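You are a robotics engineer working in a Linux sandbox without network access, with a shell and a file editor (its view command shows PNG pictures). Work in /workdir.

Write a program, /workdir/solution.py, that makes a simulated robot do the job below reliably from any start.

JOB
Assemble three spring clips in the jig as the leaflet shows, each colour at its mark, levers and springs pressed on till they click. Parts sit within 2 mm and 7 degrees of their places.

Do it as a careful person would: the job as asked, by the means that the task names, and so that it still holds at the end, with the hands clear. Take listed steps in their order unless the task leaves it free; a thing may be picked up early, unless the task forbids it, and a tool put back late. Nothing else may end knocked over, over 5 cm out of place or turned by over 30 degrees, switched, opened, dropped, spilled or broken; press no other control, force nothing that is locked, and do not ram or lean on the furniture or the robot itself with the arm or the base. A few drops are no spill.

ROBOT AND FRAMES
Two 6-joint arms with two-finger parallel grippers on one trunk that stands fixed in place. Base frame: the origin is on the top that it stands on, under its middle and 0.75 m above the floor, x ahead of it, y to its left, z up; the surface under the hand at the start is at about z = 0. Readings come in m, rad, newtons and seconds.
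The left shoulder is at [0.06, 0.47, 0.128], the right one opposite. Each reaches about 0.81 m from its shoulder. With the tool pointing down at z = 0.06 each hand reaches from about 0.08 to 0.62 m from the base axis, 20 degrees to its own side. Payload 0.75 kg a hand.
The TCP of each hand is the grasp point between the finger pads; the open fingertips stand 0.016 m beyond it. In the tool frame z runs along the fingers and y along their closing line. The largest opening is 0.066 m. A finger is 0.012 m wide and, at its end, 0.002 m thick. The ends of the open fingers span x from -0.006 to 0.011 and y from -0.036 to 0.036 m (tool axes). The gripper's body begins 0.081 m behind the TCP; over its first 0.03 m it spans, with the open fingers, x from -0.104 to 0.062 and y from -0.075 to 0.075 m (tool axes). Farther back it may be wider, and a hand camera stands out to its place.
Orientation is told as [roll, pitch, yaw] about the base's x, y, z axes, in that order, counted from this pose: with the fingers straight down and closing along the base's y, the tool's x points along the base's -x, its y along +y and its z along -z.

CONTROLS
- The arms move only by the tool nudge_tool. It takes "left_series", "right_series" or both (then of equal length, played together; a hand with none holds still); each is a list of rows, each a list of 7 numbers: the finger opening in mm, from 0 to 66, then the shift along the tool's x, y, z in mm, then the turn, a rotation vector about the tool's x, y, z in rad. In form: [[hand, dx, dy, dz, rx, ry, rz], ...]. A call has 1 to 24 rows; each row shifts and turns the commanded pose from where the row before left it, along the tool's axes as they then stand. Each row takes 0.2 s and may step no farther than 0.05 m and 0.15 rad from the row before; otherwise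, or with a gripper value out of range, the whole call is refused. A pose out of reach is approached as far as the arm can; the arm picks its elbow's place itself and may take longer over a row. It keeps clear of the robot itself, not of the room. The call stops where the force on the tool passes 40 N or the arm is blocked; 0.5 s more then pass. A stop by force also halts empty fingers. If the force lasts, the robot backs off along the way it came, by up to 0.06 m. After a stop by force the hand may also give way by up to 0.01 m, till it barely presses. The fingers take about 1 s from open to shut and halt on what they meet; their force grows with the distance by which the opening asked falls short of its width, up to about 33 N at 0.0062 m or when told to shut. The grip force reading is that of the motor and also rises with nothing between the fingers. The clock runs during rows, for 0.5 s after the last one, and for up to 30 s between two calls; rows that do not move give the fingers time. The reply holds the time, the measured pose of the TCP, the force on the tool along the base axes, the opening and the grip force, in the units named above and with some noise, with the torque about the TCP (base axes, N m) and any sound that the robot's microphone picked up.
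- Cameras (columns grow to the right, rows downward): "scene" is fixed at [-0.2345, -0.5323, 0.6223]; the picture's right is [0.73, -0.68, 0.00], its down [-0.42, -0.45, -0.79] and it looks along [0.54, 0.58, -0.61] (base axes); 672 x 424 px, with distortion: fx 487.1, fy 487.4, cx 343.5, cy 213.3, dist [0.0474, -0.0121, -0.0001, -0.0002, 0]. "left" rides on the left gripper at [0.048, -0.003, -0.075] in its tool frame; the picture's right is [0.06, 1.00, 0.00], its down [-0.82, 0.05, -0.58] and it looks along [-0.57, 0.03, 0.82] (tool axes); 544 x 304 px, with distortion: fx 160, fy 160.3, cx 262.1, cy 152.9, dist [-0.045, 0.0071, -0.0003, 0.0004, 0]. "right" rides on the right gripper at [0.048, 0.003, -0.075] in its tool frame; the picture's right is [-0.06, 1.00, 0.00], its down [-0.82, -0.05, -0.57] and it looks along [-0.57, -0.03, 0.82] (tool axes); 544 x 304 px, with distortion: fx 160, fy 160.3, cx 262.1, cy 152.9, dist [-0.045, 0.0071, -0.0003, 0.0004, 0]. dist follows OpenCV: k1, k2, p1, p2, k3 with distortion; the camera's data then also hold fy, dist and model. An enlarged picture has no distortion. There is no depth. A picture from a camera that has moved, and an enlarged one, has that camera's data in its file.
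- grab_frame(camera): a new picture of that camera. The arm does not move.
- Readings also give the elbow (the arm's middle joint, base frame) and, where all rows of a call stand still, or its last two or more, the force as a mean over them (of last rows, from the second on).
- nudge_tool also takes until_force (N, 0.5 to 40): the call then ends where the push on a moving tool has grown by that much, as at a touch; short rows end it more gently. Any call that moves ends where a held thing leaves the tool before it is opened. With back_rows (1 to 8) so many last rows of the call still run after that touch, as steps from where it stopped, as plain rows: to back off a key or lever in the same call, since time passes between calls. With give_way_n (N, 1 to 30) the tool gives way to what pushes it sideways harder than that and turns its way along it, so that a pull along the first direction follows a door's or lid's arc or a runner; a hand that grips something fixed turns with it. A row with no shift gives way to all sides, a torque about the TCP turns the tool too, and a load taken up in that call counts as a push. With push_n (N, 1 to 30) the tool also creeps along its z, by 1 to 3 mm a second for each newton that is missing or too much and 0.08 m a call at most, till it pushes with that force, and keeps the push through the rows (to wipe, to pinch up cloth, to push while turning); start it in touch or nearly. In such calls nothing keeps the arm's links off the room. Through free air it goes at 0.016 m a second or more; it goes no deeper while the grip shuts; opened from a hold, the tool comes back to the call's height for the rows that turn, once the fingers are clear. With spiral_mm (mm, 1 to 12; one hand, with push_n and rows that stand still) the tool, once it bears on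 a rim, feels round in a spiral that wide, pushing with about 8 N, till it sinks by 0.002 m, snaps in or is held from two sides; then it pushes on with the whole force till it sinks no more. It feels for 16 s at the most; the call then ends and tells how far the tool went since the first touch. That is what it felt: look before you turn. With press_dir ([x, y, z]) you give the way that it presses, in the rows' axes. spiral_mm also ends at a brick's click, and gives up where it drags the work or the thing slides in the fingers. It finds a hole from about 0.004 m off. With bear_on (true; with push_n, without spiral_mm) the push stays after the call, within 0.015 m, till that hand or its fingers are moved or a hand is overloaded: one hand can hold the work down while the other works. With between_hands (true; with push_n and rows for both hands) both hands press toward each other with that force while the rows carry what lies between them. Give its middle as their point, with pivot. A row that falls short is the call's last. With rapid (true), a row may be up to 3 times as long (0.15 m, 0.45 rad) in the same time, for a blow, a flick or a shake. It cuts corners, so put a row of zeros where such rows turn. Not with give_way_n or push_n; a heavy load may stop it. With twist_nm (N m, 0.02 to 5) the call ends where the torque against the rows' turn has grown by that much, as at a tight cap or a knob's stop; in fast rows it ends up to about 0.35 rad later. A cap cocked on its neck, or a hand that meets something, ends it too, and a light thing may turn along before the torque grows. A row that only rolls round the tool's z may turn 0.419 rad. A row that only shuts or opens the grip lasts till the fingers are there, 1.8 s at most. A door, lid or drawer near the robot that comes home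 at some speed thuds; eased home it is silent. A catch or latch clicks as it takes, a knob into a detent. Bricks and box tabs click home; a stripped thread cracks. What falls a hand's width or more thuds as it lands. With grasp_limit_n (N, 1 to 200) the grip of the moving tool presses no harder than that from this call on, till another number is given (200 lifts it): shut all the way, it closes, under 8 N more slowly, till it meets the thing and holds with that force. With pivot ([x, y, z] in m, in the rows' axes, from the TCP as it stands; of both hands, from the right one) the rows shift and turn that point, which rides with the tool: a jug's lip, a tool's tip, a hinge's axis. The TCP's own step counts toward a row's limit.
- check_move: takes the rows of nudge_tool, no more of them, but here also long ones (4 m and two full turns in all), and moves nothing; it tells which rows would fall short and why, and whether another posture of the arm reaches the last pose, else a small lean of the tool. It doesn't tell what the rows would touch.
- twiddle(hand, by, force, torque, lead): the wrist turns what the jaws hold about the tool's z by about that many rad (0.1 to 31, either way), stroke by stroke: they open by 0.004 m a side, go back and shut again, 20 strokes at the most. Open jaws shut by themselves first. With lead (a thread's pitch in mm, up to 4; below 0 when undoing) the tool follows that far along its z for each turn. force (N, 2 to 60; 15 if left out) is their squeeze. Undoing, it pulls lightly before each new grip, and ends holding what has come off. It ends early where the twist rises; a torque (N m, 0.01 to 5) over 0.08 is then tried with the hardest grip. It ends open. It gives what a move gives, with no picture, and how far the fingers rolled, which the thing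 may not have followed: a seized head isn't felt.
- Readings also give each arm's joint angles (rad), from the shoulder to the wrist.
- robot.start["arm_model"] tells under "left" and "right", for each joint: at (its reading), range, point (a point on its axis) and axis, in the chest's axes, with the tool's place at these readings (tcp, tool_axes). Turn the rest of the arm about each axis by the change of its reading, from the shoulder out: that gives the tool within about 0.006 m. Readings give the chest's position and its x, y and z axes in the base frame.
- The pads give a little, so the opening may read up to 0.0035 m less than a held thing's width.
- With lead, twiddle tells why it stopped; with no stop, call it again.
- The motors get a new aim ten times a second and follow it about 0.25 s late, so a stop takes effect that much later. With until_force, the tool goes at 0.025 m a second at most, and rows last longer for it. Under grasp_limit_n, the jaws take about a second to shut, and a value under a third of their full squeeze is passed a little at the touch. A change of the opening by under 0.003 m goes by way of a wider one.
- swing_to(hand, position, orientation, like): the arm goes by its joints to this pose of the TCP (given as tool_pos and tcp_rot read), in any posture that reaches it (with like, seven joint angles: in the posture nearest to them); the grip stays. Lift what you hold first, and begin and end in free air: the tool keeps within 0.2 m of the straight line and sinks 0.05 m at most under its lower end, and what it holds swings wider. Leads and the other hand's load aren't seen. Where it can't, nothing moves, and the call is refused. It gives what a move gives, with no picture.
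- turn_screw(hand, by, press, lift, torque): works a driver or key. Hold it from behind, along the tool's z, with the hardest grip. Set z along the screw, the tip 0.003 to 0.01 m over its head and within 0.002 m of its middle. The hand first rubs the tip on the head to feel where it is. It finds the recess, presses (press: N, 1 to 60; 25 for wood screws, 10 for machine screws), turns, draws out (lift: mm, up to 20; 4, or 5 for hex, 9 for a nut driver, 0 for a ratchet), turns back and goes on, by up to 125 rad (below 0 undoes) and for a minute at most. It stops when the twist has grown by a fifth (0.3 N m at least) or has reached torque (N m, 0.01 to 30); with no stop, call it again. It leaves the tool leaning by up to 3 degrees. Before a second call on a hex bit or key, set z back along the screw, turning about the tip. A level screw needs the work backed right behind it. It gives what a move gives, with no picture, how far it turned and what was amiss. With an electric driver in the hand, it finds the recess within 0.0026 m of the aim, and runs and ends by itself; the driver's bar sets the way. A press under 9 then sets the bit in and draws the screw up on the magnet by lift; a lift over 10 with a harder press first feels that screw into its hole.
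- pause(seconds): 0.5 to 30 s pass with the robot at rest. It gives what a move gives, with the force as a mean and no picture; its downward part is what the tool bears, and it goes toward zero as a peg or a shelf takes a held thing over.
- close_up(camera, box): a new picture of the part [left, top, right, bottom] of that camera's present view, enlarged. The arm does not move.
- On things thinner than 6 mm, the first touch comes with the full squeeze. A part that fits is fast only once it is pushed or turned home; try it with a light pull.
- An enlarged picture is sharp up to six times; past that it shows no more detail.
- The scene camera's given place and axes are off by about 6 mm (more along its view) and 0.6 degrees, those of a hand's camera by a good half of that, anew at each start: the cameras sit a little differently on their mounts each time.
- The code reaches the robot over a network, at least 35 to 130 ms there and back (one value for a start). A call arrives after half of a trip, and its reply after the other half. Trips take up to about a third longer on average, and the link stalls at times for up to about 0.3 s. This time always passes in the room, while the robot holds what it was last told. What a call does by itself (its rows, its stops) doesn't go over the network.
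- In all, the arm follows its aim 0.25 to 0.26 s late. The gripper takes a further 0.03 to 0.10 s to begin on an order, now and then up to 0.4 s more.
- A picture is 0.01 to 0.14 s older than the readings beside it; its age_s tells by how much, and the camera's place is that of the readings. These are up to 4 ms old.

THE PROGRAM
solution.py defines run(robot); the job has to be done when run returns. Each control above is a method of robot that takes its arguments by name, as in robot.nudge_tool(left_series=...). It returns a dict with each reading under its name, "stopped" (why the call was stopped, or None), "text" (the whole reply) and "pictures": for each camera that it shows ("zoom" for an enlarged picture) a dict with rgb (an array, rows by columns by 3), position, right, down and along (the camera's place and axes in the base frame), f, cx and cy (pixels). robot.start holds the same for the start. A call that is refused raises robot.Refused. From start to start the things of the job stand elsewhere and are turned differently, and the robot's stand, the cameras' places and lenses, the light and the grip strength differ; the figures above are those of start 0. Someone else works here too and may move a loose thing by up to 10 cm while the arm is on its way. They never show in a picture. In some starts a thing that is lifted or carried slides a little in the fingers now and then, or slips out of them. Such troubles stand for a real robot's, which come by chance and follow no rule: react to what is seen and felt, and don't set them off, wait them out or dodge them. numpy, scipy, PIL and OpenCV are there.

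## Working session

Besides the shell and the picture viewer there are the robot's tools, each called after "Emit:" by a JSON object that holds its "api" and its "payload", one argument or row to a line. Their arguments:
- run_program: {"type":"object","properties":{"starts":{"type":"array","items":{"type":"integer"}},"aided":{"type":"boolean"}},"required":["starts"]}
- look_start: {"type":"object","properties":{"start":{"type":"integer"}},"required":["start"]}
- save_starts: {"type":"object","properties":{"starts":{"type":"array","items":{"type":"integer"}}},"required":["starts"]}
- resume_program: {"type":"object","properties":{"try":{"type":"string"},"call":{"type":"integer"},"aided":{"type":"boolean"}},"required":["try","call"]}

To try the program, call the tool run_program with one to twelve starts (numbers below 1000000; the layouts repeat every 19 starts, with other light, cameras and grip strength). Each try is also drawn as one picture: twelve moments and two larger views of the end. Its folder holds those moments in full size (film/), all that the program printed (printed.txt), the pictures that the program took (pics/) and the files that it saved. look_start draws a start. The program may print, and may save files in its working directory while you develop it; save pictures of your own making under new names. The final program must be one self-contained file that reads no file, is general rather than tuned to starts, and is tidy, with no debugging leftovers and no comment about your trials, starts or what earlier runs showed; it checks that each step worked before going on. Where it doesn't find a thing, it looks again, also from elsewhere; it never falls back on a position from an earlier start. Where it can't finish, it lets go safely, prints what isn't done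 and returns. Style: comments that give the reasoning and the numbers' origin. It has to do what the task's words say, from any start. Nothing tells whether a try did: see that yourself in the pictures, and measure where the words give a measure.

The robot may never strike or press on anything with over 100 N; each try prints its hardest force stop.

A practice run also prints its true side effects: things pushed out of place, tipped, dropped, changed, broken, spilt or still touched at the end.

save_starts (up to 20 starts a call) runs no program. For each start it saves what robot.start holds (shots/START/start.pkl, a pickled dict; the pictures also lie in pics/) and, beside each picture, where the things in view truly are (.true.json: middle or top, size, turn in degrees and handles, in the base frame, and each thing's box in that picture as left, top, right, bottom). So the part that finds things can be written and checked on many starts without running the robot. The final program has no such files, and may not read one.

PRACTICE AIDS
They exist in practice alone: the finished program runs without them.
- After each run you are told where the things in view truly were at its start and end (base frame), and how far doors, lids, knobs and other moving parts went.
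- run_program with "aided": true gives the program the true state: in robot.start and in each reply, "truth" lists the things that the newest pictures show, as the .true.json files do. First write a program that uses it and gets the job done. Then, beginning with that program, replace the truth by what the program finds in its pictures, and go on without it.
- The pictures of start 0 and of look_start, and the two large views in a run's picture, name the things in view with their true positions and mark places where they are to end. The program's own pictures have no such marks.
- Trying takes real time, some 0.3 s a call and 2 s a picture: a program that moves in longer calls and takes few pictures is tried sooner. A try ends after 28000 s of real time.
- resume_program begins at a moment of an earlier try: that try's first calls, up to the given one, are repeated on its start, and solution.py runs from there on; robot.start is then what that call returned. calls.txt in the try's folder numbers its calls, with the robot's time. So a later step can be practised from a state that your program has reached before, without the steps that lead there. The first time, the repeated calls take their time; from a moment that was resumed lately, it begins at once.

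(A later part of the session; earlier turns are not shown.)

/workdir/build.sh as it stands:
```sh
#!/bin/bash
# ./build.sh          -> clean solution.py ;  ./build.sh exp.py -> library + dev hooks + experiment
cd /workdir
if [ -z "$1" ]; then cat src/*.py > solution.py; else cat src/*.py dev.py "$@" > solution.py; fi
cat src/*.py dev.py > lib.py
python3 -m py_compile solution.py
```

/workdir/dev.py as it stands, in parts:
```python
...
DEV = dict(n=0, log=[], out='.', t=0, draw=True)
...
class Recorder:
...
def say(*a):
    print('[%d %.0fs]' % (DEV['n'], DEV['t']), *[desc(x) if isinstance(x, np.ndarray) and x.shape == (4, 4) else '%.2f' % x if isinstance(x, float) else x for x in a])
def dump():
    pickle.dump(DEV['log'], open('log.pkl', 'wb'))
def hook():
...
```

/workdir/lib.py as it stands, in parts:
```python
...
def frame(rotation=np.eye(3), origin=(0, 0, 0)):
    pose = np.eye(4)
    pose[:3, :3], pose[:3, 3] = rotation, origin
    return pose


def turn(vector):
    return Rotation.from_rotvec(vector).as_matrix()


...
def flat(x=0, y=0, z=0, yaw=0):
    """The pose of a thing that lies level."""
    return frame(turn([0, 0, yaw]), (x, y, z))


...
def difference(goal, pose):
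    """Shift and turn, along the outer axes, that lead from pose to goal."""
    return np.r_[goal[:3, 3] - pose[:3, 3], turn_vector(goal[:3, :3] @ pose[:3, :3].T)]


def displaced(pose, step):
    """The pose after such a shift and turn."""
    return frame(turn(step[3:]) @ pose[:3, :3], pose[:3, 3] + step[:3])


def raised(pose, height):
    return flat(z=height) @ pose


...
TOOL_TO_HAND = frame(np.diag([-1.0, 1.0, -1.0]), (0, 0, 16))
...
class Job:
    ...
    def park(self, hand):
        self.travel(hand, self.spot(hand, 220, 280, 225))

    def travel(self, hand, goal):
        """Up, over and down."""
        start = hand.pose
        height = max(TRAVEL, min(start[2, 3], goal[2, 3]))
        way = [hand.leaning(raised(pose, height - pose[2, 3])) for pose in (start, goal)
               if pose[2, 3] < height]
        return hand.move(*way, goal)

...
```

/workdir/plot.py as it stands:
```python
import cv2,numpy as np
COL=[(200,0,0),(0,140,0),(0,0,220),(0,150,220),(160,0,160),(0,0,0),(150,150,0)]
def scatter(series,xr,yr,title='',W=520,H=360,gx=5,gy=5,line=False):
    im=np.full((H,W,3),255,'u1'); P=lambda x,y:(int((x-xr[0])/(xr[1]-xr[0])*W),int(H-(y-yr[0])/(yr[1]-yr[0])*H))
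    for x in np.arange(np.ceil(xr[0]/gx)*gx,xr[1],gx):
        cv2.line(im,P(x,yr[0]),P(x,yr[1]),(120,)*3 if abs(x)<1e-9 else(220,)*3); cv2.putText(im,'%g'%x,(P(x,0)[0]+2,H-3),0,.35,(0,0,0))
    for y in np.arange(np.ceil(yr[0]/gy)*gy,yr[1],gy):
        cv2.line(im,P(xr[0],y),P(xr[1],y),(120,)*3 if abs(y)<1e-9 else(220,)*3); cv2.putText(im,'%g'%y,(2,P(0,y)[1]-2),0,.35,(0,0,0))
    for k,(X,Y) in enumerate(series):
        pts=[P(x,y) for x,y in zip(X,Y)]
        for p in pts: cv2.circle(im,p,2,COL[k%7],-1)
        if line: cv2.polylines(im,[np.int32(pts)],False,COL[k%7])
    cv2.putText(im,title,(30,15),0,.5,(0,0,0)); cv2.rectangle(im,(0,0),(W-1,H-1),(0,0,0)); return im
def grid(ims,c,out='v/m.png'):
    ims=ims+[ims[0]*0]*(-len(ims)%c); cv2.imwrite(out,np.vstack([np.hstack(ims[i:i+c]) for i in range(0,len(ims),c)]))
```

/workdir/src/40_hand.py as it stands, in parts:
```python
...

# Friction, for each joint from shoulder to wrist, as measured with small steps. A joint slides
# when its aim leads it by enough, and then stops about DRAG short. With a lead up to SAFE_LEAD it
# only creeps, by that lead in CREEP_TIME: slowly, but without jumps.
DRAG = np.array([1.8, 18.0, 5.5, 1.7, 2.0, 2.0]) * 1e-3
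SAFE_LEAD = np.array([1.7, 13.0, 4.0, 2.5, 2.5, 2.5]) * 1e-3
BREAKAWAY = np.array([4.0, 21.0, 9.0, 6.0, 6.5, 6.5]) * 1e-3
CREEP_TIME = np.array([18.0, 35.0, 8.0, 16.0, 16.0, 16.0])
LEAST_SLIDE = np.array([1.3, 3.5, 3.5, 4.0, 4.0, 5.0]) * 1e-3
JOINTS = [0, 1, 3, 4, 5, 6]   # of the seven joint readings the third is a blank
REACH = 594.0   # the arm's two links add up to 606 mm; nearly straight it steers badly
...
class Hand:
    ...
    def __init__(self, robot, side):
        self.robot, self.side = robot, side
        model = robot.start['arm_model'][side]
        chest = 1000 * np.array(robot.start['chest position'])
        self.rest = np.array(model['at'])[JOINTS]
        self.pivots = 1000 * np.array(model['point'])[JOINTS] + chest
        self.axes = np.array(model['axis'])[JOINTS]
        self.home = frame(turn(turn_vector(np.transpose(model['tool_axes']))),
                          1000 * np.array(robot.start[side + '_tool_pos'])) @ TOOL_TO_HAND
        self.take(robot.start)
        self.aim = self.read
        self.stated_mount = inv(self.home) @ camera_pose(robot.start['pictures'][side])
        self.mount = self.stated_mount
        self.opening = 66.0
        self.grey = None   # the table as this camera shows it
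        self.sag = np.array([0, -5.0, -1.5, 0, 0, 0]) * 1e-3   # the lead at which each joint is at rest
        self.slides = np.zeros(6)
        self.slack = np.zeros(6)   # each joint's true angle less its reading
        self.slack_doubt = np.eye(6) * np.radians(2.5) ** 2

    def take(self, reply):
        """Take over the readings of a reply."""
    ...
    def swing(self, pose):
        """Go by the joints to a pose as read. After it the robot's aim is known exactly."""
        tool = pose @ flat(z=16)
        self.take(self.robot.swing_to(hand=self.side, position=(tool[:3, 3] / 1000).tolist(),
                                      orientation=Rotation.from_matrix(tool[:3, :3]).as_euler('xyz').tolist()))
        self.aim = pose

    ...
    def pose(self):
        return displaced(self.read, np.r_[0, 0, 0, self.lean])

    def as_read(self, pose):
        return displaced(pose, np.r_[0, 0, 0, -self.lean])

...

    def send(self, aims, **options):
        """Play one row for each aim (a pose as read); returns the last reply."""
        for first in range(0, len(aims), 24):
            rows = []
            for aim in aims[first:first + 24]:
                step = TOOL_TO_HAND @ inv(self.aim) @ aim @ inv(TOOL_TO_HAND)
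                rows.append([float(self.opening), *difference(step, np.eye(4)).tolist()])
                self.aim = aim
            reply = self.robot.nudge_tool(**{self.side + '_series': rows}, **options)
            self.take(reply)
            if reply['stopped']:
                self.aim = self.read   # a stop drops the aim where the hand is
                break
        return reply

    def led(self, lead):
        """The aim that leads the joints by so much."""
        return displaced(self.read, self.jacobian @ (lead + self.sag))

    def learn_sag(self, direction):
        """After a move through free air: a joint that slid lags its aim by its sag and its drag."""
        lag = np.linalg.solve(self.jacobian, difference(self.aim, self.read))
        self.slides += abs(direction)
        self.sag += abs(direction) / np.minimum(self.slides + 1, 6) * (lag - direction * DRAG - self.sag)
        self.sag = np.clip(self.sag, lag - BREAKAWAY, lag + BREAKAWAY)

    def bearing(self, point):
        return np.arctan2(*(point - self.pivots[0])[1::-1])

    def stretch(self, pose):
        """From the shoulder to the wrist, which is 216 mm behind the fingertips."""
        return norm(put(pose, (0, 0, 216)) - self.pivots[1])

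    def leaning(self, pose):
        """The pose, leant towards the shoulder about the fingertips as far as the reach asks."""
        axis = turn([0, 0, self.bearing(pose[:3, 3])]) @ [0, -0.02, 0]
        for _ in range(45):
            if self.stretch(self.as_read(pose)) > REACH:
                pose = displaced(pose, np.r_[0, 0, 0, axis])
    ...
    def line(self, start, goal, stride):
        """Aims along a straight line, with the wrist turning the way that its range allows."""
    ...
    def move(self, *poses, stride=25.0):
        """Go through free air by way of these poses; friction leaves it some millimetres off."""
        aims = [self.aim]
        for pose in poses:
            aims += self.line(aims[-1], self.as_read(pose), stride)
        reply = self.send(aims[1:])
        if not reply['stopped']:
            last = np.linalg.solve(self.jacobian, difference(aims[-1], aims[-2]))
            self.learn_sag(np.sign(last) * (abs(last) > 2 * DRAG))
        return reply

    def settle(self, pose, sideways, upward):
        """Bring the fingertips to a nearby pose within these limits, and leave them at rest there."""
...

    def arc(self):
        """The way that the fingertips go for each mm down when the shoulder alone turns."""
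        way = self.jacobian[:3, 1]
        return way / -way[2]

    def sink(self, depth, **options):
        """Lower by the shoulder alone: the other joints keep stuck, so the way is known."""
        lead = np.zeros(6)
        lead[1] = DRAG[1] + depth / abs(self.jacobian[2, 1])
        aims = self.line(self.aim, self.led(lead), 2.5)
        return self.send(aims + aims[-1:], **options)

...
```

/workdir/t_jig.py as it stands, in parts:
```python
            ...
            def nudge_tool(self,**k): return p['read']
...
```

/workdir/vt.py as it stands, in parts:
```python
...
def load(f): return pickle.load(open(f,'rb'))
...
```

```bash
cd /workdir && cat src/50_survey.py src/60_job.py dev.py
```

```text
# --------------------------------------------------------------------------------------- survey

HUES = {'red': 0, 'yellow': 48, 'blue': 218}   # degrees


def colour_masks(image, grey):
    """Where each lever colour shows, once the camera's cast is taken out by the table's grey."""
    hue, strength, value = cv2.split(cv2.cvtColor(np.float32(image * grey.mean() / grey),
                                                  cv2.COLOR_RGB2HSV))
    vivid = (strength > 0.4) & (value > 0.55 * grey.mean())
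    return {name: vivid & (abs((hue - at + 180) % 360 - 180) < 22) for name, at in HUES.items()}


def disc(width):
    return cv2.getStructuringElement(cv2.MORPH_ELLIPSE, (width, width))


def blobs(mask):
    """Outline, middle, width and length of each patch of a mask."""
    outlines, _ = cv2.findContours(np.uint8(mask), cv2.RETR_EXTERNAL, cv2.CHAIN_APPROX_NONE)
    for outline in outlines:
        middle, sides, _ = cv2.minAreaRect(outline)
        yield outline, np.array(middle), min(sides) + 1, max(sides) + 1


def sightings(view, hand):
    """What may be a mark or a part in a picture from high up, as (kind, x, y). Sizes tell them
    apart, with a wide margin; a close look has to confirm each."""
    reach = 330
    centre = put(hand.pose, (40, 0, 0))[:2]
    plane = inv(hand.pose) @ flat(*centre, 10)
    image, seen = view.plan(plane, reach, 1.0)
    grid = np.mgrid[-reach:reach + 1:4, -reach:reach + 1:4].T
    behind = finger_shape(hand.gap, 1.5).hides(put(plane, lifted(grid.reshape(-1, 2), 0)), view.eye)
    seen &= cv2.resize(np.uint8(behind.reshape(grid.shape[:2])), None, fx=4, fy=4)[:len(seen), :len(seen)] == 0
    if hand.grey is None:
        hand.grey = np.median(image[seen], axis=0)
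    light = image.mean(axis=2)

    # Whatever is pale and larger than a part is the leaflet, whose drawings must not count.
    pale = cv2.morphologyEx(np.uint8(seen & (light > 1.5 * hand.grey.mean())), cv2.MORPH_CLOSE, disc(5))
    paper = np.zeros_like(pale)
    for outline, _, width, length in blobs(pale):
        if length > 90:
            cv2.fillConvexPoly(paper, cv2.convexHull(outline), 1)
    found = []

    def note(kind, middle):
        found.append((kind, *(centre + middle - reach)))

    def in_open(middle):
        return not paper[int(middle[1]), int(middle[0])]

    for colour, mask in colour_masks(image, hand.grey).items():
        for _, middle, width, length in blobs(mask & seen):
            if 8 < width < 17 and 20 < length < 33:
                note('mark', middle)
            elif width >= 17 and 28 < length < 52 and in_open(middle):
                note(colour, middle)
    white = (image / hand.grey).min(axis=2)
    ground = cv2.morphologyEx(white, cv2.MORPH_OPEN, disc(35))
    for _, middle, width, length in blobs(seen & (white > ground + 0.4) & (white > 1.15)):
        if 16 < width < 38 and 38 < length < 66 and in_open(middle):
            note('base', middle)
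    # A spring may shine or look dark: it is a small spot with plain ground all round it.
    odd = abs(light - cv2.medianBlur(np.uint8(light), 31)) > 0.17 * hand.grey.mean()
    for _, middle, width, length in blobs(cv2.morphologyEx(np.uint8(odd & seen), cv2.MORPH_CLOSE, disc(5))):
        if 5 < width < 22 and 8 < length < 28 and in_open(middle):
            around = np.arange(36) * np.pi / 18
            u, v = np.clip(middle + (length / 2 + 5) * np.c_[np.cos(around), np.sin(around)],
                           0, 2 * reach).astype(int).T
            plain = seen[v, u] & ~odd[v, u] & (abs(light[v, u] / np.median(light[v, u]) - 1) < 0.2)
            if plain.mean() > 0.75:
                note('spring', middle)
    return found


def jig_in(view, hand):
    """The jig's pose in the hand frame, if its row of three marks shows in a picture from high up."""
    marks = [np.array(place) for kind, *place in sightings(view, hand) if kind == 'mark']
    fits = []
    for left, middle, right in itertools.permutations(marks, 3):
        if abs(norm(left - right) / (2 * NEST_PITCH) - 1) < 0.12 and norm(left + right - 2 * middle) < 12:
            yaw = np.arctan2(*(left - right)[::-1]) - np.pi / 2
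            guess = inv(hand.pose) @ flat(*middle, 10, yaw) @ flat(-MARK_X, 0, NEST_HEIGHT)
            fits.append(view.fit(JIG, guess, (20, 20, 20, 0.05, 0.05, 0.1), hand.fingers(),
                                 radii=(9, 7, 5, 4, 3, 2, 2, 2)))
    return max(fits, key=lambda result: result[1], default=(None, 0))


# ------------------------------------------------------------------------------------------ job

class Part:
    def __init__(self, name, shape, width, grasp, seat, entry, turns):
        self.name, self.shape, self.width = name, shape, width
        self.grasp = grasp   # the hand's pose in the part's frame
        self.seat = seat     # the part's pose in the nest's frame
        self.entry = entry   # how far above its seat it first meets what guides it
        self.turns = turns   # turns about z that leave it looking the same


BASE_PART = Part('base', BASE, 22.4, flat(x=-5.5, z=-1.5), flat(), 4.7, [0])
LEVER_PARTS = {colour: Part(colour, LEVER, 28.0, flat(x=-2, z=-1), flat(x=-4.3, z=5.4), 5.9, [0])
               for colour in HUES}
SPRING_PART = Part('spring', SPRING, 13.0, flat(z=5), flat(x=-12.8, z=-0.3), 9.3, [0, np.pi])
TRAVEL = 75.0   # height of the fingertips on the way


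class Job:
    def __init__(self, robot):
        self.hands = [Hand(robot, side) for side in ('left', 'right')]
        self.seen = []
        self.jig = {}
        self.fitted = [[], [], []]

    def spot(self, hand, x, y, z, pitch=0.0):
        outward = np.sign(hand.pivots[0, 1])
        return hand.leaning(frame(turn([0, -pitch, 0]), (x, outward * y, z)))

    def park(self, hand):
        self.travel(hand, self.spot(hand, 220, 280, 225))

    def travel(self, hand, goal):
        """Up, over and down."""
        start = hand.pose
        height = max(TRAVEL, min(start[2, 3], goal[2, 3]))
        way = [hand.leaning(raised(pose, height - pose[2, 3])) for pose in (start, goal)
               if pose[2, 3] < height]
        return hand.move(*way, goal)

    def survey(self, hand):
        hand.opening = 66
        for x, y, pitch in ((170, 120, 0), (290, 150, 0), (370, 170, 0.3)):
            self.travel(hand, self.spot(hand, x, y, 230, pitch))
            view = hand.look((-48, 0, -300), 2)
            if hand not in self.jig:
                jig, quality = jig_in(view, hand)
                if quality > 0.55:
                    hand.learn_lean(jig)
                    self.jig[hand] = hand.pose @ jig
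            self.seen += sightings(view, hand)

    def assembly(self):
        return sum((part.shape.at(pose) for nest in self.fitted for part, pose in nest), JIG)

    def see(self, view, shape, guesses, reach, spread, cover):
        """Best fit among the likeliest places that a hunt turns up."""
        return max((view.fit(shape, guess, spread, cover)
                    for guess in view.hunt(shape, guesses, reach, cover)[:4]),
                   key=lambda result: result[1])

    def find(self, hand, part, place):
        hand.opening = 66
        self.travel(hand, hand.leaning(flat(*place, 105)))
        view = hand.look(put(inv(hand.pose), (*place, 10)), 3.5)
        guesses = [inv(hand.pose) @ flat(*place, z, yaw) for z in (2, 15)
                   for yaw in np.arange(0, 2 * np.pi / len(part.turns), np.radians(10))]
        pose, quality = self.see(view, part.shape, guesses, 30, (5, 5, 8, 0.03, 0.03, 0.2), hand.fingers())
        return levelled(hand.pose @ pose) if quality > 0.45 else None

    def refind(self, hand, part, pose, reach):
        view = hand.look(put(inv(hand.pose), put(pose, (0, 0, 3))), 4)
        guesses = [inv(hand.pose) @ pose @ flat(z=z, yaw=yaw)
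                   for z in (0, -reach / 2, reach / 2) for yaw in (0, -0.08, 0.08)]
        tilt = 0.005 if part is SPRING_PART else 0.03
        seen, quality = self.see(view, part.shape, guesses, reach, (3, 3, 4, tilt, tilt, 0.1), hand.fingers())
        if quality < 0.45:
            return None
        if part is not SPRING_PART:
            hand.learn_lean(seen)
        return levelled(hand.pose @ seen)

    def pick(self, hand, part, pose):
        pose = min((pose @ flat(yaw=a) for a in part.turns), key=lambda p: abs(wrap(yaw_of(p))))
        hand.opening = part.width + 13
        self.travel(hand, raised(pose @ part.grasp, 25))
        pose = self.refind(hand, part, pose, 12)
        hand.settle(raised(pose @ part.grasp, 1), 1.5, 1.5)
        pose = self.refind(hand, part, pose, 4)
        hand.settle(pose @ part.grasp, 0.7, 0.7)
        held = inv(hand.pose) @ pose
        hand.grip(0, rows=5)
        hand.move(raised(hand.pose, 30))
        return held

    def align(self, hand, part, k, held):
        seat = NESTS[k] @ part.seat
        self.travel(hand, raised(self.jig[hand] @ seat @ inv(held), part.entry + 18))
        reach = 14
        for attempt in range(7):
            view = hand.look(put(held, (0, 0, -3)), 3)
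            if attempt == 0:
                held, quality = self.see(view, part.shape, [held], 6, (2, 1, 2, 0.1, 0.05, 0.1), hand.fingers())
            else:
                held, quality = view.fit(part.shape, held, (2, 1, 2, 0.1, 0.05, 0.1), hand.fingers(), radii=(4, 3, 2, 2))
            cover = hand.fingers() + part.shape.at(held).solid()
            guess = inv(hand.pose) @ self.jig[hand]
            if attempt == 0:
                guess = view.hunt(NEST, [guess @ NESTS[k]], reach, cover)[0] @ inv(NESTS[k])
            jig, quality = view.fit(self.assembly(), guess, (4, 4, 4, 0.03, 0.03, 0.05), cover)
            hand.learn_lean(jig)
            self.jig[hand] = hand.pose @ jig
            goal = raised(self.jig[hand] @ seat @ inv(held), part.entry - 0.7)
            goal = flat(*-2.4 * hand.arc()) @ goal
            miss = difference(goal, hand.pose)
            say('miss', miss * [1, 1, 1, 57, 57, 57], 'part in seat', inv(jig @ seat) @ held)
            if norm(miss[:2]) < (0.6 if part is BASE_PART else 0.35) and abs(miss[2]) < 0.8:
                return held
            hand.settle(goal if attempt else raised(goal, 2), (0.45 if part is BASE_PART else 0.25) if attempt else 1.0, 0.6 if attempt else 1.5)
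        return held



# ------------------------------------------------------------------ development hooks only
import pickle, os, sys
np.set_printoptions(precision=3, suppress=True, linewidth=170)
DEV = dict(n=0, log=[], out='.', t=0, draw=True)
def desc(T):
    r = np.degrees(Rotation.from_matrix(T[:3, :3]).as_euler('xyz'))
    return '(%.2f %.2f %.2f | %.1f %.1f %.1f)' % (*T[:3, 3], *r)
def overlay(view, shape, pose, cover=Shape(), sc=2, im=None, col=(0, 255, 0)):
    if im is None: im = cv2.resize(view.rgb[:, :, ::-1].astype('u1'), None, fx=sc, fy=sc, interpolation=cv2.INTER_CUBIC)
    p, _ = view.edge_points(shape, pose, cover, 3.0)
    for u in view.project(put(pose, p)):
        cv2.circle(im, tuple(int(x) for x in np.round(((u + .5) * sc - .5) * 16)), 12, col, -1, cv2.LINE_AA, 4)
    return im
class Recorder:
    def __init__(s, robot):
        s.robot = robot; s.start = robot.start; s.Refused = robot.Refused
        DEV['log'].append(('start', {}, robot.start))
    def __getattr__(s, name):
        f = getattr(s.robot, name)
        def call(**kw):
            r = f(**kw); DEV['log'].append((name, kw, r)); DEV['n'] += 1; DEV['t'] = r.get('t', DEV['t'])
            if r.get('stopped'): say('STOPPED', r['stopped'])
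            extra = [l for l in r.get('text', '').split('\n') if l and not l.startswith(('t:', 'left', 'right', 'chest', 'zoom'))]
            if extra and name != 'close_up': say('TEXT', extra)
            return r
        return call
def say(*a):
    print('[%d %.0fs]' % (DEV['n'], DEV['t']), *[desc(x) if isinstance(x, np.ndarray) and x.shape == (4, 4) else '%.2f' % x if isinstance(x, float) else x for x in a])
def dump():
    pickle.dump(DEV['log'], open('log.pkl', 'wb'))
def hook():
    fit0, see0, settle0 = View.fit, Job.see, Hand.settle
    state = dict(quiet=0)
    def show(view, shape, pose, q, cover):
        name = {id(BASE): 'base', id(LEVER): 'lever', id(SPRING): 'spring'}.get(id(shape), 'jig' if len(shape.edges) > 100 else 'other')
        say('  fit', name, float(q), pose)
        if DEV['draw']:
            view.dbg = overlay(view, shape, pose, cover, im=getattr(view, 'dbg', None), col=(0, 255, 0) if name == 'jig' else (255, 0, 255))
            cv2.imwrite('%s/o%03d.jpg' % (DEV['out'], DEV['n']), view.dbg)
    def fit(self, shape, guess, spread, cover=Shape(), **k):
        r = fit0(self, shape, guess, spread, cover, **k)
        if not state['quiet']: show(self, shape, *r, cover)
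        return r
    def see(self, view, shape, guesses, reach, spread, cover):
        state['quiet'] = 1; r = see0(self, view, shape, guesses, reach, spread, cover); state['quiet'] = 0
        show(view, shape, *r, cover); return r
    def settle(self, pose, a, b):
        n, t = DEV['n'], DEV['t']; d0 = difference(pose, self.pose); r = settle0(self, pose, a, b)
        say('  settle', r, DEV['n'] - n, 'calls %.0fs' % (DEV['t'] - t), d0[:3].round(1), '->', (difference(pose, self.pose) * [1, 1, 1, 1e3, 1e3, 1e3]).round(2), 'sag', (self.sag * 1e3).round(0))
        return r
    View.fit, Job.see, Hand.settle = fit, see, settle
class Replay:
    def __init__(s, f): s.log = pickle.load(open(f, 'rb')); s.start = s.log[0][2]; s.i = 0; s.Refused = KeyError
    def __getattr__(s, n):
        def call(**k):
            s.i += 1; assert s.log[s.i][0] == n, (s.i, n); return s.log[s.i][2]
        return call
def checkpoint(J, **extra):
    for H in J.hands: H.send([H.aim]) if 0 else None
    st = dict(hands=[{k: v for k, v in H.__dict__.items() if k != 'robot'} for H in J.hands], jig=[J.jig.get(H) for H in J.hands],
              rest={k: v for k, v in J.__dict__.items() if k not in ('hands', 'jig', 'fitted')},
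              fitted=[[(p.name, T) for p, T in n] for n in J.fitted], extra=extra)
    pickle.dump(st, open('state%d.pkl' % DEV['n'], 'wb')); say('checkpoint')
def restore(robot, path):
    st = pickle.load(open(path, 'rb')); J = Job.__new__(Job); J.__dict__.update(st['rest']); J.hands = []
    for d in st['hands']:
        H = Hand.__new__(Hand); H.__dict__.update(d); H.robot = robot; J.hands.append(H)
    J.jig = dict(zip(J.hands, st['jig'])); P = dict(LEVER_PARTS, base=BASE_PART, spring=SPRING_PART)
    J.fitted = [[(P[p], T) for p, T in n] for n in st['fitted']]
    DEV['n'] = int(path.split('state')[-1][:-4])
    return J, st['extra']
```

```bash
cd /workdir && cat an9.py both.py && cat exp.py | head -60 && sed -n '/def inspect/,$p' runs/013_start5/solution.py | head -90
```

```text
from lib import *
from plot import *
def trace(run,side):
    log=pickle.load(open(f'runs/{run}/log.pkl','rb'))
    class R: start=log[0][2]
    H=Hand(R(),side); aim=H.aim; out=[]
    def ik(T,q):
        for _ in range(4):
            P,J=H.forward(q); q=q+np.linalg.solve(J,difference(T,P))
        return q
    q0=ik(H.read,H.joints); qa0=q0
    for i,(n,kw,r) in enumerate(log):
        if n=='swing_to' and kw['hand']==side:
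            aim=frame(Rotation.from_euler('xyz',kw['orientation']).as_matrix(),np.array(kw['position'])*1e3)@flat(z=-16)
        if n=='nudge_tool':
            for w in kw.get(side+'_series',[]): aim=aim@inv(TOOL_TO_HAND)@frame(turn(np.round(w[4:],4)),np.round(w[1:4],1))@TOOL_TO_HAND
        if n in('nudge_tool','swing_to','pause'):
            H.take(r); q=ik(H.read,H.joints); qa=ik(aim,q)
            out.append(dict(i=i,aim=aim,read=H.read,J=H.jacobian,q=q*1e3,qa=qa*1e3,mv=(q-q0)*1e3,step=(qa-qa0)*1e3,r=r,n=len(kw.get(side+'_series',[])))); q0,qa0=q,qa
    return out
if __name__=='__main__':
  for run,side in(('016_start5','left'),('016_start18','right')):
    T=[o for o in trace(run,side) if o['n']==2]
    for j in(0,3,5):
        S=[o for o in T if abs(o['mv'][j])>1.5]
        b=np.array([o['qa'][j]-o['q'][j] for o in S]); sg=np.array([np.sign(o['mv'][j]) for o in S])
        def test(name,X):
            A=np.c_[np.ones(len(b)),sg,X]; x=np.linalg.lstsq(A,b,rcond=None)[0]; print(run,j,'%-14s'%name,'rms %.2f'%(b-A@x).std(),x.round(2))
        test('none',np.zeros((len(b),0)))
        test('sign step',[np.sign(o['step'][j]) for o in S])
        test('steps',[o['step'] for o in S])
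        test('lags',[np.delete(o['qa']-o['q'],j) for o in S])
        for up,ur in((1,1e-2),(2,np.radians(1)),(.5,np.radians(.5))):
            X=[]
            for o in S:
                t=o['aim']@flat(z=16); p=t[:3,3]; e=Rotation.from_matrix(t[:3,:3]).as_euler('xyz')
                dp=np.round(p/up)*up-p; de=np.round(e/ur)*ur-e
                X.append([np.linalg.solve(o['J'],np.r_[dp,0,0,0])[j]*1e3,np.linalg.solve(o['J'],np.r_[0,0,0,de])[j]*1e3])
            test('round %g'%up,X)
def both(robot,Hs,aimss):
    n=max(map(len,aimss)); kw={}
    for H,aims in zip(Hs,aimss):
        aims=aims+aims[-1:]*(n-len(aims)); rows=[]
        for aim in aims:
            step=TOOL_TO_HAND@inv(H.aim)@aim@inv(TOOL_TO_HAND); rows.append([40.,*difference(step,np.eye(4)).tolist()]); H.aim=aim
        kw[H.side+'_series']=rows
    for i in range(0,n,24):
        r=robot.nudge_tool(**{k:v[i:i+24] for k,v in kw.items()})
    for H in Hs: H.take(r)
def run(robot):
    robot=Recorder(robot); rng=np.random.default_rng(1)
    try:
        J=Job(robot); Hs=J.hands
        for H,s in zip(Hs,(1,-1)): H.swing(flat(90,130*s,100))
        A=[H.aim@flat(z=16) for H in Hs]
        def go(d): both(robot,Hs,[[displaced(a,np.array(d))@flat(z=-16)]*3 for a in A])
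        for k,u in ((5,1e-3),(0,.25),(4,1e-3)):
            for t in np.r_[0:30,30:-30:-1,-30:1]: go(np.eye(6)[k]*t*u)
            x=0
            for i in range(70):
                x+=rng.choice([-1,1],p=[.5+x/80,.5-x/80])*rng.choice([1,2,3,4,6,8,10,14]); go(np.eye(6)[k]*x*u)
            go(np.zeros(6))
    finally: dump()
def inspect(J,H,part,k,guess=None,zoom=3):
    G=inv(H.pose)@J.jig[H]
    v=H.look(put(G@NESTS[k],(-5,0,3)),zoom); G=inv(H.pose)@J.jig[H]
    S=NESTS[k]@(part.seat if guess is None else guess)
    j,q=v.fit(J.assembly(),G,(3,3,3,.05,.05,.05),H.fingers()+part.shape.at(G@S).solid())
    H.learn_lean(j); J.jig[H]=H.pose@j
    b,q=J.see(v,part.shape,[j@S@flat(z=z) for z in(0,2,4,6)],2,(1,1,3,.1,.2,.05),H.fingers()+J.assembly().at(j).solid())
    say(part.name,'in nest',inv(j@NESTS[k])@b); return inv(j)@b
def press(J,H,k,x,z,depths):
    T=J.jig[H]@NESTS[k]@flat(x=x,z=z)
    H.grip(0,rows=4,grasp_limit_n=10); H.settle(raised(T,2.5),.7,1); H.learn=0
    p0=H.pose; a0=H.led(0)
    for d in depths:
        lead=np.zeros(6); lead[1]=DRAG[1]+d/abs(H.jacobian()[2,1]); a=displaced(a0,H.jacobian()@lead)
        r=H.send(H.line(H.aim,a,2.5)+[a]); say('press',d,difference(H.pose,T)[:3],H.force)
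        if r['stopped']: break
    H.move(raised(H.pose,25)); H.grip(40,rows=3,grasp_limit_n=200)
def run(robot):
    robot=Recorder(robot); hook()
    try:
        J=Job(robot); L,R=J.hands; k=1
        for H in J.hands: J.park(H)
        for H in J.hands:
            H.calibrate(); J.survey(H); J.park(H)
        for H in J.hands:
            if H not in J.jig: J.jig[H]=list(J.jig.values())[0]
        place=min((np.array(p) for kk,*p in J.seen if kk=='base'),key=lambda p:abs(p[1]-150))
        pose=J.find(L,BASE_PART,place)
        held=J.pick(L,BASE_PART,pose); say('held',held,L.gap)
        held=J.align(L,BASE_PART,k,held)
        z=L.pose; r=L.sink(BASE_PART.entry+1.7+3); say('sunk',difference(L.pose,z),L.force)
        L.grip(30,rows=3); L.move(raised(L.pose,30))
        J.fitted[k].append((BASE_PART,inspect(J,L,BASE_PART,k))); J.park(L)
        P=LEVER_PARTS['yellow']
        place=min((np.array(p) for kk,*p in J.seen if kk=='yellow'),key=lambda p:p[1])
        pose=J.find(R,P,place); held=J.pick(R,P,pose); say('held',held,R.gap)
        held=J.align(R,P,k,held); checkpoint(J,held=held)
        z=R.pose; r=R.sink(P.entry+1.7+2); say('sunk',difference(R.pose,z),R.force)
        R.send([R.aim]*2); v=R.look(put(held,(0,0,0)),4); v.fit(LEVER,held,(2,1,2,.1,.05,.1),R.fingers())
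        R.grip(36,rows=3); R.move(raised(R.pose,25))
        T=inspect(J,R,P,k); checkpoint(J)
        press(J,R,k,-5,(inv(NESTS[k])@T)[2,3]+3.56,(4,6,8,10,12,14,16))
        J.fitted[k].append((P,inspect(J,R,P,k))); checkpoint(J)
    finally: dump()
```

```bash
cd /workdir && python3 - <<'EOF'
import re
s=open('src/40_hand.py').read()
a=s.index('# Friction, for each joint'); b=s.index('JOINTS = [0, 1')
s=s[:a]+'''# Friction, for each joint from shoulder to wrist, as measured with small steps. A joint slides
# when its aim leads it by enough, by LEAST_SLIDE or more, and stops its drag short of the aim. With
# a smaller lead it only creeps, by that lead in CREEP_TIME (s): slowly, but without jumps.
LEAST_SLIDE = np.array([1.8, 3.0, 3.5, 4.5, 4.5, 5.0]) * 1e-3
CREEP_TIME = np.array([18.0, 70.0, 12.0, 16.0, 16.0, 16.0])
'''+s[b:]
s=s.replace('''        self.sag = np.array([0, -5.0, -1.5, 0, 0, 0]) * 1e-3   # the lead at which each joint is at rest
        self.slides = np.zeros(6)
''','''        self.habit = np.zeros(6)   # how far this arm's sag differs from the usual one
''')
a=s.index('    def send('); b=s.index('    def bearing(')
s=s[:a]+'''    def send(self, aims, **options):
        """Play one row for each aim (a pose as read); returns the last reply."""
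        for first in range(0, len(aims), 24):
            rows = []
            for aim in aims[first:first + 24]:
                step = difference(TOOL_TO_HAND @ inv(self.aim) @ aim @ inv(TOOL_TO_HAND), np.eye(4))
                # Rounded as the robot rounds them, so that its aim and this one stay the same.
                shift, swivel = step[:3].round(1), step[3:].round(4)
                rows.append([float(self.opening), *shift.tolist(), *swivel.tolist()])
                self.aim = self.aim @ inv(TOOL_TO_HAND) @ frame(turn(swivel), shift) @ TOOL_TO_HAND
            reply = self.robot.nudge_tool(**{self.side + '_series': rows}, **options)
            self.take(reply)
            if reply['stopped']:
                self.aim = self.read   # a stop drops the aim where the hand is
                break
        return reply

    @property
    def sag(self):
        """The lead that just bears the arm's weight; it grows with the lever, as measured."""
        return self.habit + self.jacobian[2] * [0, 5e-5, 1.7e-5, 0, 0, 0]

    @property
    def drag(self):
        """The lag that friction adds, as measured; the shoulder's grows with its load."""
        return np.array([1.5, 4.5 + 0.035 * abs(self.jacobian[2, 1]), 5.5, 2.0, 2.0, 2.5]) * 1e-3

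    def led(self, lead):
        """The aim that leads the joints by so much."""
        return displaced(self.read, self.jacobian @ (lead + self.sag))

    def learn_sag(self, direction):
        """After a move through free air: a joint that slid lags its aim by its sag and its drag."""
        lag = np.linalg.solve(self.jacobian, difference(self.aim, self.read))
        surprise = np.clip(lag - direction * self.drag - self.sag, -0.01, 0.01)
        self.habit += abs(direction) * [0, 0.3, 0.15, 0, 0, 0] * surprise

'''+s[b:]
s=s.replace("(abs(last) > 2 * DRAG)","(abs(last) > 2 * self.drag)")
a=s.index('    def settle('); b=s.index('    def arc(')
s=s[:a]+'''    def settle(self, pose, limits):
        """Bring the fingertips to a nearby pose, within these limits along its x, y and z.

        Each new aim reaches the joints with a fresh error of about 1 mm, so this tries till the
        readings say that it is there.
        """
        goal = self.as_read(pose)
        # A turn counts by what it does 25 mm away, at the end of a part.
        scale = np.kron(np.eye(2), pose[:3, :3].T) / np.r_[limits, [0.012 + max(limits) / 100] * 3][:, None]
        for _ in range(40):
            miss, before = difference(goal, self.read), self.read
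            if abs(scale @ miss).max() < 1:
                return True
            need = np.linalg.solve(self.jacobian, miss)
            rows = 8
            creep = 0.9 * self.drag * (0.2 * rows + 0.7) / CREEP_TIME
            effect = scale @ self.jacobian * creep
            # Which joints, creeping, mend the miss in a few calls? The penalty shares the work out.
            plan = lsq_linear(np.r_[effect, 0.02 * np.eye(6)], np.r_[scale @ miss, np.zeros(6)],
                              bounds=(-4, 4)).x
            if abs(scale @ miss - effect @ plan).max() < 0.6 or (abs(need) < LEAST_SLIDE).all():
                lead = 0.9 * self.drag * plan / max(abs(plan).max(), 1) 
                lead = 0.9 * self.drag * np.clip(plan / max(abs(plan).max() / 2, 1), -1, 1)
            else:
                lead, rows = np.where(abs(need) > LEAST_SLIDE, need + np.sign(need) * self.drag, 0), 1
            aims = self.line(self.aim, self.led(lead), 10.0)
            if self.send(aims + aims[-1:] * rows)['stopped']:
                return False
            moved = np.linalg.solve(self.jacobian, difference(self.read, before))
            self.learn_sag(np.sign(moved) * (abs(moved) > 1.2 * LEAST_SLIDE))
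            DEV['log'].append(('note', dict(side=self.side, need=need, lead=lead, moved=moved, rows=rows, habit=self.habit.copy(), miss=scale @ miss), None))
        return False

'''+s[b:]
s=s.replace("lead[1] = DRAG[1] + depth","lead[1] = self.drag[1] + depth")
open('src/40_hand.py','w').write(s)
d=open('dev.py').read()
d=d.replace("def settle(self, pose, a, b):","def settle(self, pose, lim):").replace("settle0(self, pose, a, b)","settle0(self, pose, lim)").replace("'sag', (self.sag * 1e3).round(0)","'habit', (self.habit[1:3] * 1e3).round(0)")
open('dev.py','w').write(d)
EOF
cat > exp.py <<'EOF'
def run(robot):
    robot=Recorder(robot); hook(); rng=np.random.default_rng(1)
    try:
        J=Job(robot)
        for H in J.hands: H.swing(raised(H.read,5))
        for H in J.hands: J.park(H)
        for H,y in zip(J.hands,(20,-50)):
            T=flat(260,y,110); J.travel(H,T)
            for i in range(10):
                G=T@flat(*rng.uniform(-1,1,2)*(5 if i%3==0 else .7),0)
                ok=H.settle(G,(.6,.2,.5)); p=H.pose; arc=H.arc()
                H.sink(2.5); d=difference(H.pose,p)[:3]; say('sink',(d+arc*d[2]).round(2),'dz %.2f'%d[2],'end',(difference(H.pose,G)[:2]+0*arc[:2]-2*arc[:2]).round(2))
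            J.park(H)
    finally: dump()
EOF
./build.sh exp.py
```

```text
(no output)
```

Emit:
{"api": "run_program", "payload": {
  "starts": [5,18]
}}

```text
start 5: the program ran to its end; ended at 564 s after 273 calls; force stops 0; side effects: none; picture: runs/019_start5/film.png
truly, at the start (base frame, m): large clip base middle [0.321, 0.269, 0.021], turned -27.0 degrees; large clip base middle [0.298, 0.227, 0.021], turned 148.0 degrees; large clip base middle [0.28, 0.181, 0.021], turned -31.0 degrees; red clip lever middle [0.154, -0.196, 0.017], turned -23.0 degrees; large clip spring middle [0.348, 0.043, 0.006], turned -169.0 degrees; yellow clip lever middle [0.125, -0.237, 0.017], turned -17.0 degrees; large clip spring middle [0.347, -0.149, 0.006], turned -64.0 degrees; blue clip lever middle [0.16, -0.148, 0.017], turned 162.0 degrees; large clip spring middle [0.3, -0.177, 0.006], turned -85.0 degrees; ribbed parts board middle [0.3, 0.225, 0.008], turned -119.0 degrees; leaflet middle [0.544, -0.014, 0.133], turned -80.0 degrees; ribbed parts board middle [0.146, -0.194, 0.008], turned -110.0 degrees; brass thumb nut middle [0.245, 0.45, 0.009], turned 90.0 degrees; brass thumb nut middle [0.18, 0.45, 0.009], turned 90.0 degrees; thick black washer middle [0.41, 0.463, 0.016], turned -90.0 degrees; copper sprue bush middle [0.41, 0.515, 0.019], turned -90.0 degrees
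truly, at the end (base frame, m): large clip base middle [0.321, 0.269, 0.021], turned -27.0 degrees; large clip base middle [0.298, 0.227, 0.021], turned 148.0 degrees; large clip base middle [0.28, 0.181, 0.021], turned -31.0 degrees; red clip lever middle [0.154, -0.196, 0.017], turned -23.0 degrees; large clip spring middle [0.348, 0.043, 0.006], turned -169.0 degrees; yellow clip lever middle [0.125, -0.237, 0.017], turned -17.0 degrees; large clip spring middle [0.347, -0.149, 0.006], turned -64.0 degrees; blue clip lever middle [0.16, -0.148, 0.017], turned 162.0 degrees; large clip spring middle [0.3, -0.177, 0.006], turned -85.0 degrees; ribbed parts board middle [0.146, -0.194, 0.008], turned -110.0 degrees; ribbed parts board middle [0.3, 0.225, 0.008], turned -119.0 degrees; brass thumb nut middle [0.245, 0.45, 0.009], turned 90.0 degrees; brass thumb nut middle [0.18, 0.45, 0.009], turned 90.0 degrees; brass core insert middle [0.25, 0.525, 0.008], turned -80.0 degrees; black core insert middle [0.18, 0.525, 0.008], turned -87.0 degrees; thick black washer middle [0.41, 0.463, 0.016], turned -90.0 degrees
  2.35 -1.96  5.34] habit [ 1. -3.]
[113 242s] sink [ 0.11 -0.24  0.  ] dz -5.10 end [-0.02 -0.03]
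[115 246s]   settle True 2 calls 4s [-2.   2.8  5.1] -> [-0.18 -0.12 -0.1  -0.34 -1.64 -1.64] habit [ 2. -3.]
[116 247s] sink [ 0.48 -0.75  0.  ] dz -4.20 end [ 0.62 -0.55]
[119 254s]   settle True 3 calls 6s [ 0.8 -2.5  4.1] -> [-0.29 -0.04 -0.    1.55  0.71  0.44] habit [ 4. -4.]
[120 256s] sink [-0.18 -0.76  0.  ] dz -4.20 end [ 0.07 -0.65]
[160 340s]   settle False 40 calls 83s [-0.3  0.5  4.2] -> [-0.63  0.84 -2.1  -1.26  1.27 -2.44] habit [-1. -1.]
[161 341s] sink [-0.09 -0.2   0.  ] dz -0.90 end [ 0.55 -1.07]
[165 348s]   settle True 4 calls 7s [-3.  -1.2 -1.2] -> [ 0.09 -0.05 -0.4  -4.65  2.92  0.34] habit [-1. -1.]
[166 349s] sink [ 0.33 -0.23  0.  ] dz -1.60 end [ 0.25 -0.2 ]
[179 381s]   settle True 11 calls 26s [3.  3.7 6.4] -> [-0.27  0.13 -0.4   1.38 -1.4   3.3 ] habit [-2. -1.]
[180 383s] sink [0.01 0.12 0.  ] dz -2.60 end [ 0.27 -0.02]
[186 395s]   settle True 6 calls 12s [-2.8  3.   2.2] -> [-0.54  0.17 -0.4   0.07  1.45  3.63] habit [-2. -1.]
[187 396s] sink [-0.2   0.01  0.  ] dz -2.80 end [ 0.33 -0.19]
[206 422s]   settle True 19 calls 26s [ 0.4 -0.1  2.4] -> [-0.26 -0.08 -0.2   0.28  0.13  4.05] habit [-1. -1.]
[207 424s] sink [0.73 0.23 0.  ] dz -0.60 end [1.01 0.36]
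[213 437s]   settle True 6 calls 14s [-1.2 -2.8  0.4] -> [-0.32  0.08 -0.4   0.97  2.15 -2.19] habit [-1. -1.]
[214 439s] sink [0.52 0.33 0.  ] dz -0.60 end [0.87 0.29]
[230 477s]   settle True 16 calls 38s [-1.7  2.7  0.2] -> [-0.21  0.1  -0.2   2.36  1.97 -0.2 ] habit [-3. -0.]
[231 478s] sink [0.12 0.35 0.  ] dz -0.60 end [0.35 0.3 ]
[239 496s]   settle True 8 calls 17s [ 0.2 -1.4  0.4] -> [ 0.04 -0.15 -0.    5.19  5.01  2.  ] habit [-3. -0.]
[240 497s] sink [-0.01  0.1   0.  ] dz -0.70 end [-0.03  0.3 ]
[242 501s]   settle True 2 calls 4s [1.3 3.1 0.7] -> [ 0.29 -0.12 -0.1   0.88  2.81  3.13] habit [-3. -1.]
[243 503s] sink [0.88 0.43 0.  ] dz -2.80 end [0.57 0.52]
[254 522s]   settle True 11 calls 19s [-1.6 -2.6  2.7] -> [-0.    0.2  -0.1   0.93 -2.35  5.21] habit [-2.  0.]
[255 524s] sink [ 0.56 -0.38  0.  ] dz -1.50 end [ 0.57 -0.56]
[264 544s]   settle True 9 calls 21s [-1.3  0.1  1.4] -> [-0.19  0.16 -0.4   1.44  2.73  4.03] habit [-1. -1.]
[265 546s] sink [0.01 0.12 0.  ] dz -2.90 end [ 0.18 -0.08]
[271 559s]   settle True 6 calls 14s [ 0.1 -4.3  2.5] -> [ 0.1  -0.17 -0.4   0.56 -0.52  0.16] habit [-1. -1.]
[272 561s] sink [0.64 0.02 0.  ] dz -1.40 end [0.55 0.21]

start 18: the program ran to its end; ended at 287 s after 132 calls; force stops 0; side effects: none; picture: runs/019_start18/film.png
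truly, at the start (base frame, m): large clip base middle [0.321, 0.198, 0.021], turned 10.0 degrees; large clip base middle [0.327, 0.15, 0.021], turned -175.0 degrees; large clip base middle [0.339, 0.103, 0.021], turned 6.0 degrees; red clip lever middle [0.187, -0.271, 0.017], turned -14.0 degrees; large clip spring middle [0.185, 0.315, 0.006], turned 73.0 degrees; yellow clip lever middle [0.165, -0.316, 0.017], turned -8.0 degrees; large clip spring middle [0.386, -0.049, 0.006], turned 135.0 degrees; blue clip lever middle [0.187, -0.222, 0.017], turned 171.0 degrees; large clip spring middle [0.367, -0.099, 0.006], turned -98.0 degrees; ribbed parts board middle [0.329, 0.15, 0.008], turned -82.0 degrees; leaflet middle [0.53, -0.071, 0.133], turned -93.0 degrees; thick black washer middle [0.41, 0.463, 0.016], turned -90.0 degrees; brass thumb nut middle [0.245, 0.45, 0.009], turned 90.0 degrees; ribbed parts board middle [0.179, -0.27, 0.008], turned -101.0 degrees; brass thumb nut middle [0.18, 0.45, 0.009], turned 90.0 degrees; copper sprue bush middle [0.41, 0.515, 0.019], turned -90.0 degrees
truly, at the end (base frame, m): large clip base middle [0.321, 0.198, 0.021], turned 10.0 degrees; large clip base middle [0.327, 0.15, 0.021], turned -175.0 degrees; large clip base middle [0.339, 0.103, 0.021], turned 6.0 degrees; red clip lever middle [0.187, -0.271, 0.017], turned -14.0 degrees; yellow clip lever middle [0.165, -0.316, 0.017], turned -8.0 degrees; large clip spring middle [0.386, -0.049, 0.006], turned 135.0 degrees; blue clip lever middle [0.187, -0.222, 0.017], turned 171.0 degrees; large clip spring middle [0.367, -0.099, 0.006], turned -98.0 degrees; ribbed parts board middle [0.179, -0.27, 0.008], turned -101.0 degrees; brass thumb nut middle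 [0.245, 0.45, 0.009], turned 90.0 degrees; brass thumb nut middle [0.18, 0.45, 0.009], turned 90.0 degrees; ribbed parts board middle [0.329, 0.15, 0.008], turned -82.0 degrees; black core insert middle [0.18, 0.525, 0.008], turned -87.0 degrees; brass core insert middle [0.25, 0.525, 0.008], turned -80.0 degrees; thick black washer middle [0.41, 0.463, 0.016], turned -90.0 degrees; copper sprue bush middle [0.41, 0.515, 0.019], turned -90.0 degrees
 ] -> [-0.05  0.15 -0.3  -0.03  0.5  -0.4 ] habit [0. 1.]
[45 96s] sink [ 0.02 -0.04  0.  ] dz -4.30 end [ 0.04 -0.12]
[50 106s]   settle True 5 calls 10s [-2.1  2.9  4. ] -> [ 0.16 -0.03  0.5  -1.01  2.59  1.31] habit [1. 0.]
[51 109s] sink [ 0.23 -0.13  0.  ] dz -5.30 end [0.02 0.02]
[55 117s]   settle True 4 calls 9s [ 1.4 -3.   5.8] -> [-0.2  -0.08 -0.3  -0.91  1.72 -0.43] habit [1. 1.]
[56 120s] sink [ 0.   -0.23  0.  ] dz -4.80 end [ 0.16 -0.06]
[59 126s]   settle True 3 calls 6s [-0.4 -0.1  4.5] -> [-0.32  0.05  0.2  -0.8   0.31 -0.6 ] habit [-0.  1.]
[60 128s] sink [-0.07 -0.46  0.  ] dz -4.70 end [ 0.21 -0.42]
[66 142s]   settle True 6 calls 14s [-2.6 -1.9  4.9] -> [ 0.14 -0.04 -0.1   2.14 -0.21  1.67] habit [-1.  0.]
[67 144s] sink [ 0.42 -0.22  0.  ] dz -3.40 end [ 0.26 -0.13]
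[76 165s]   settle True 7 calls 15s [1.7 2.7 6.6] -> [-0.26  0.    0.5  -0.08 -2.41  2.  ] habit [ 1. -0.]
[77 166s] sink [-0.08  0.42  0.  ] dz -3.60 end [0.15 0.36]
[79 170s]   settle True 2 calls 4s [-2.6  2.6  4.1] -> [ 0.05 -0.1   0.2   1.69  2.01  3.38] habit [ 1. -0.]
[80 172s] sink [-0.2   0.02  0.  ] dz -3.90 end [-0.28  0.05]
[82 176s]   settle True 2 calls 4s [ 1.  -0.3  4.1] -> [ 0.58  0.03 -0.1   1.07 -1.91 -2.24] habit [ 1. -0.]
[83 178s] sink [0.32 0.22 0.  ] dz -3.10 end [-0.28  0.15]
[88 189s]   settle True 5 calls 11s [ 0.1 -2.6  3. ] -> [ 0.05 -0.07 -0.2   3.82 -2.45 -0.13] habit [-1.  1.]
[89 190s] sink [0.03 0.02 0.  ] dz -2.50 end [-0.03  0.07]
[96 205s]   settle True 7 calls 15s [-0.8  2.9  2.3] -> [-0.   -0.07 -0.1  -1.84  1.87 -5.29] habit [-1.  1.]
[97 208s] sink [ 0.31 -1.33  0.  ] dz -4.30 end [ 0.28 -1.34]
[98 209s]   settle True 1 calls 2s [0.3 0.2 4.2] -> [ 0.42 -0.02 -0.    1.23  0.33 -4.06] habit [-1.  1.]
[99 212s] sink [ 0.   -0.09  0.  ] dz -2.70 end [-0.43 -0.1 ]
[101 215s]   settle True 2 calls 4s [1.7 3.5 2.7] -> [-0.08 -0.13 -0.4   0.37  1.15 -4.09] habit [-1.  1.]
[102 218s] sink [ 0.21 -0.32  0.  ] dz -1.50 end [ 0.3  -0.18]
[106 227s]   settle True 4 calls 9s [-1.3 -1.9  1.1] -> [-0.06 -0.06 -0.2   3.33  1.33 -2.68] habit [-1.  2.]
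[107 228s] sink [-0.22  0.14  0.  ] dz -1.60 end [-0.15  0.22]
[111 237s]   settle True 4 calls 9s [-0.6 -0.7  1.4] -> [-0.14  0.17 -0.    1.98 -0.01 -1.49] habit [-2.  2.]
[112 239s] sink [-0.53 -0.83  0.  ] dz -3.70 end [-0.41 -1.06]
[130 282s]   settle True 18 calls 43s [ 0.7 -3.3  3.7] -> [-0.08 -0.15  0.3   7.94 -1.82  1.28] habit [-2.  2.]
[131 284s] sink [0.33 0.12 0.  ] dz -3.10 end [0.39 0.23]
```

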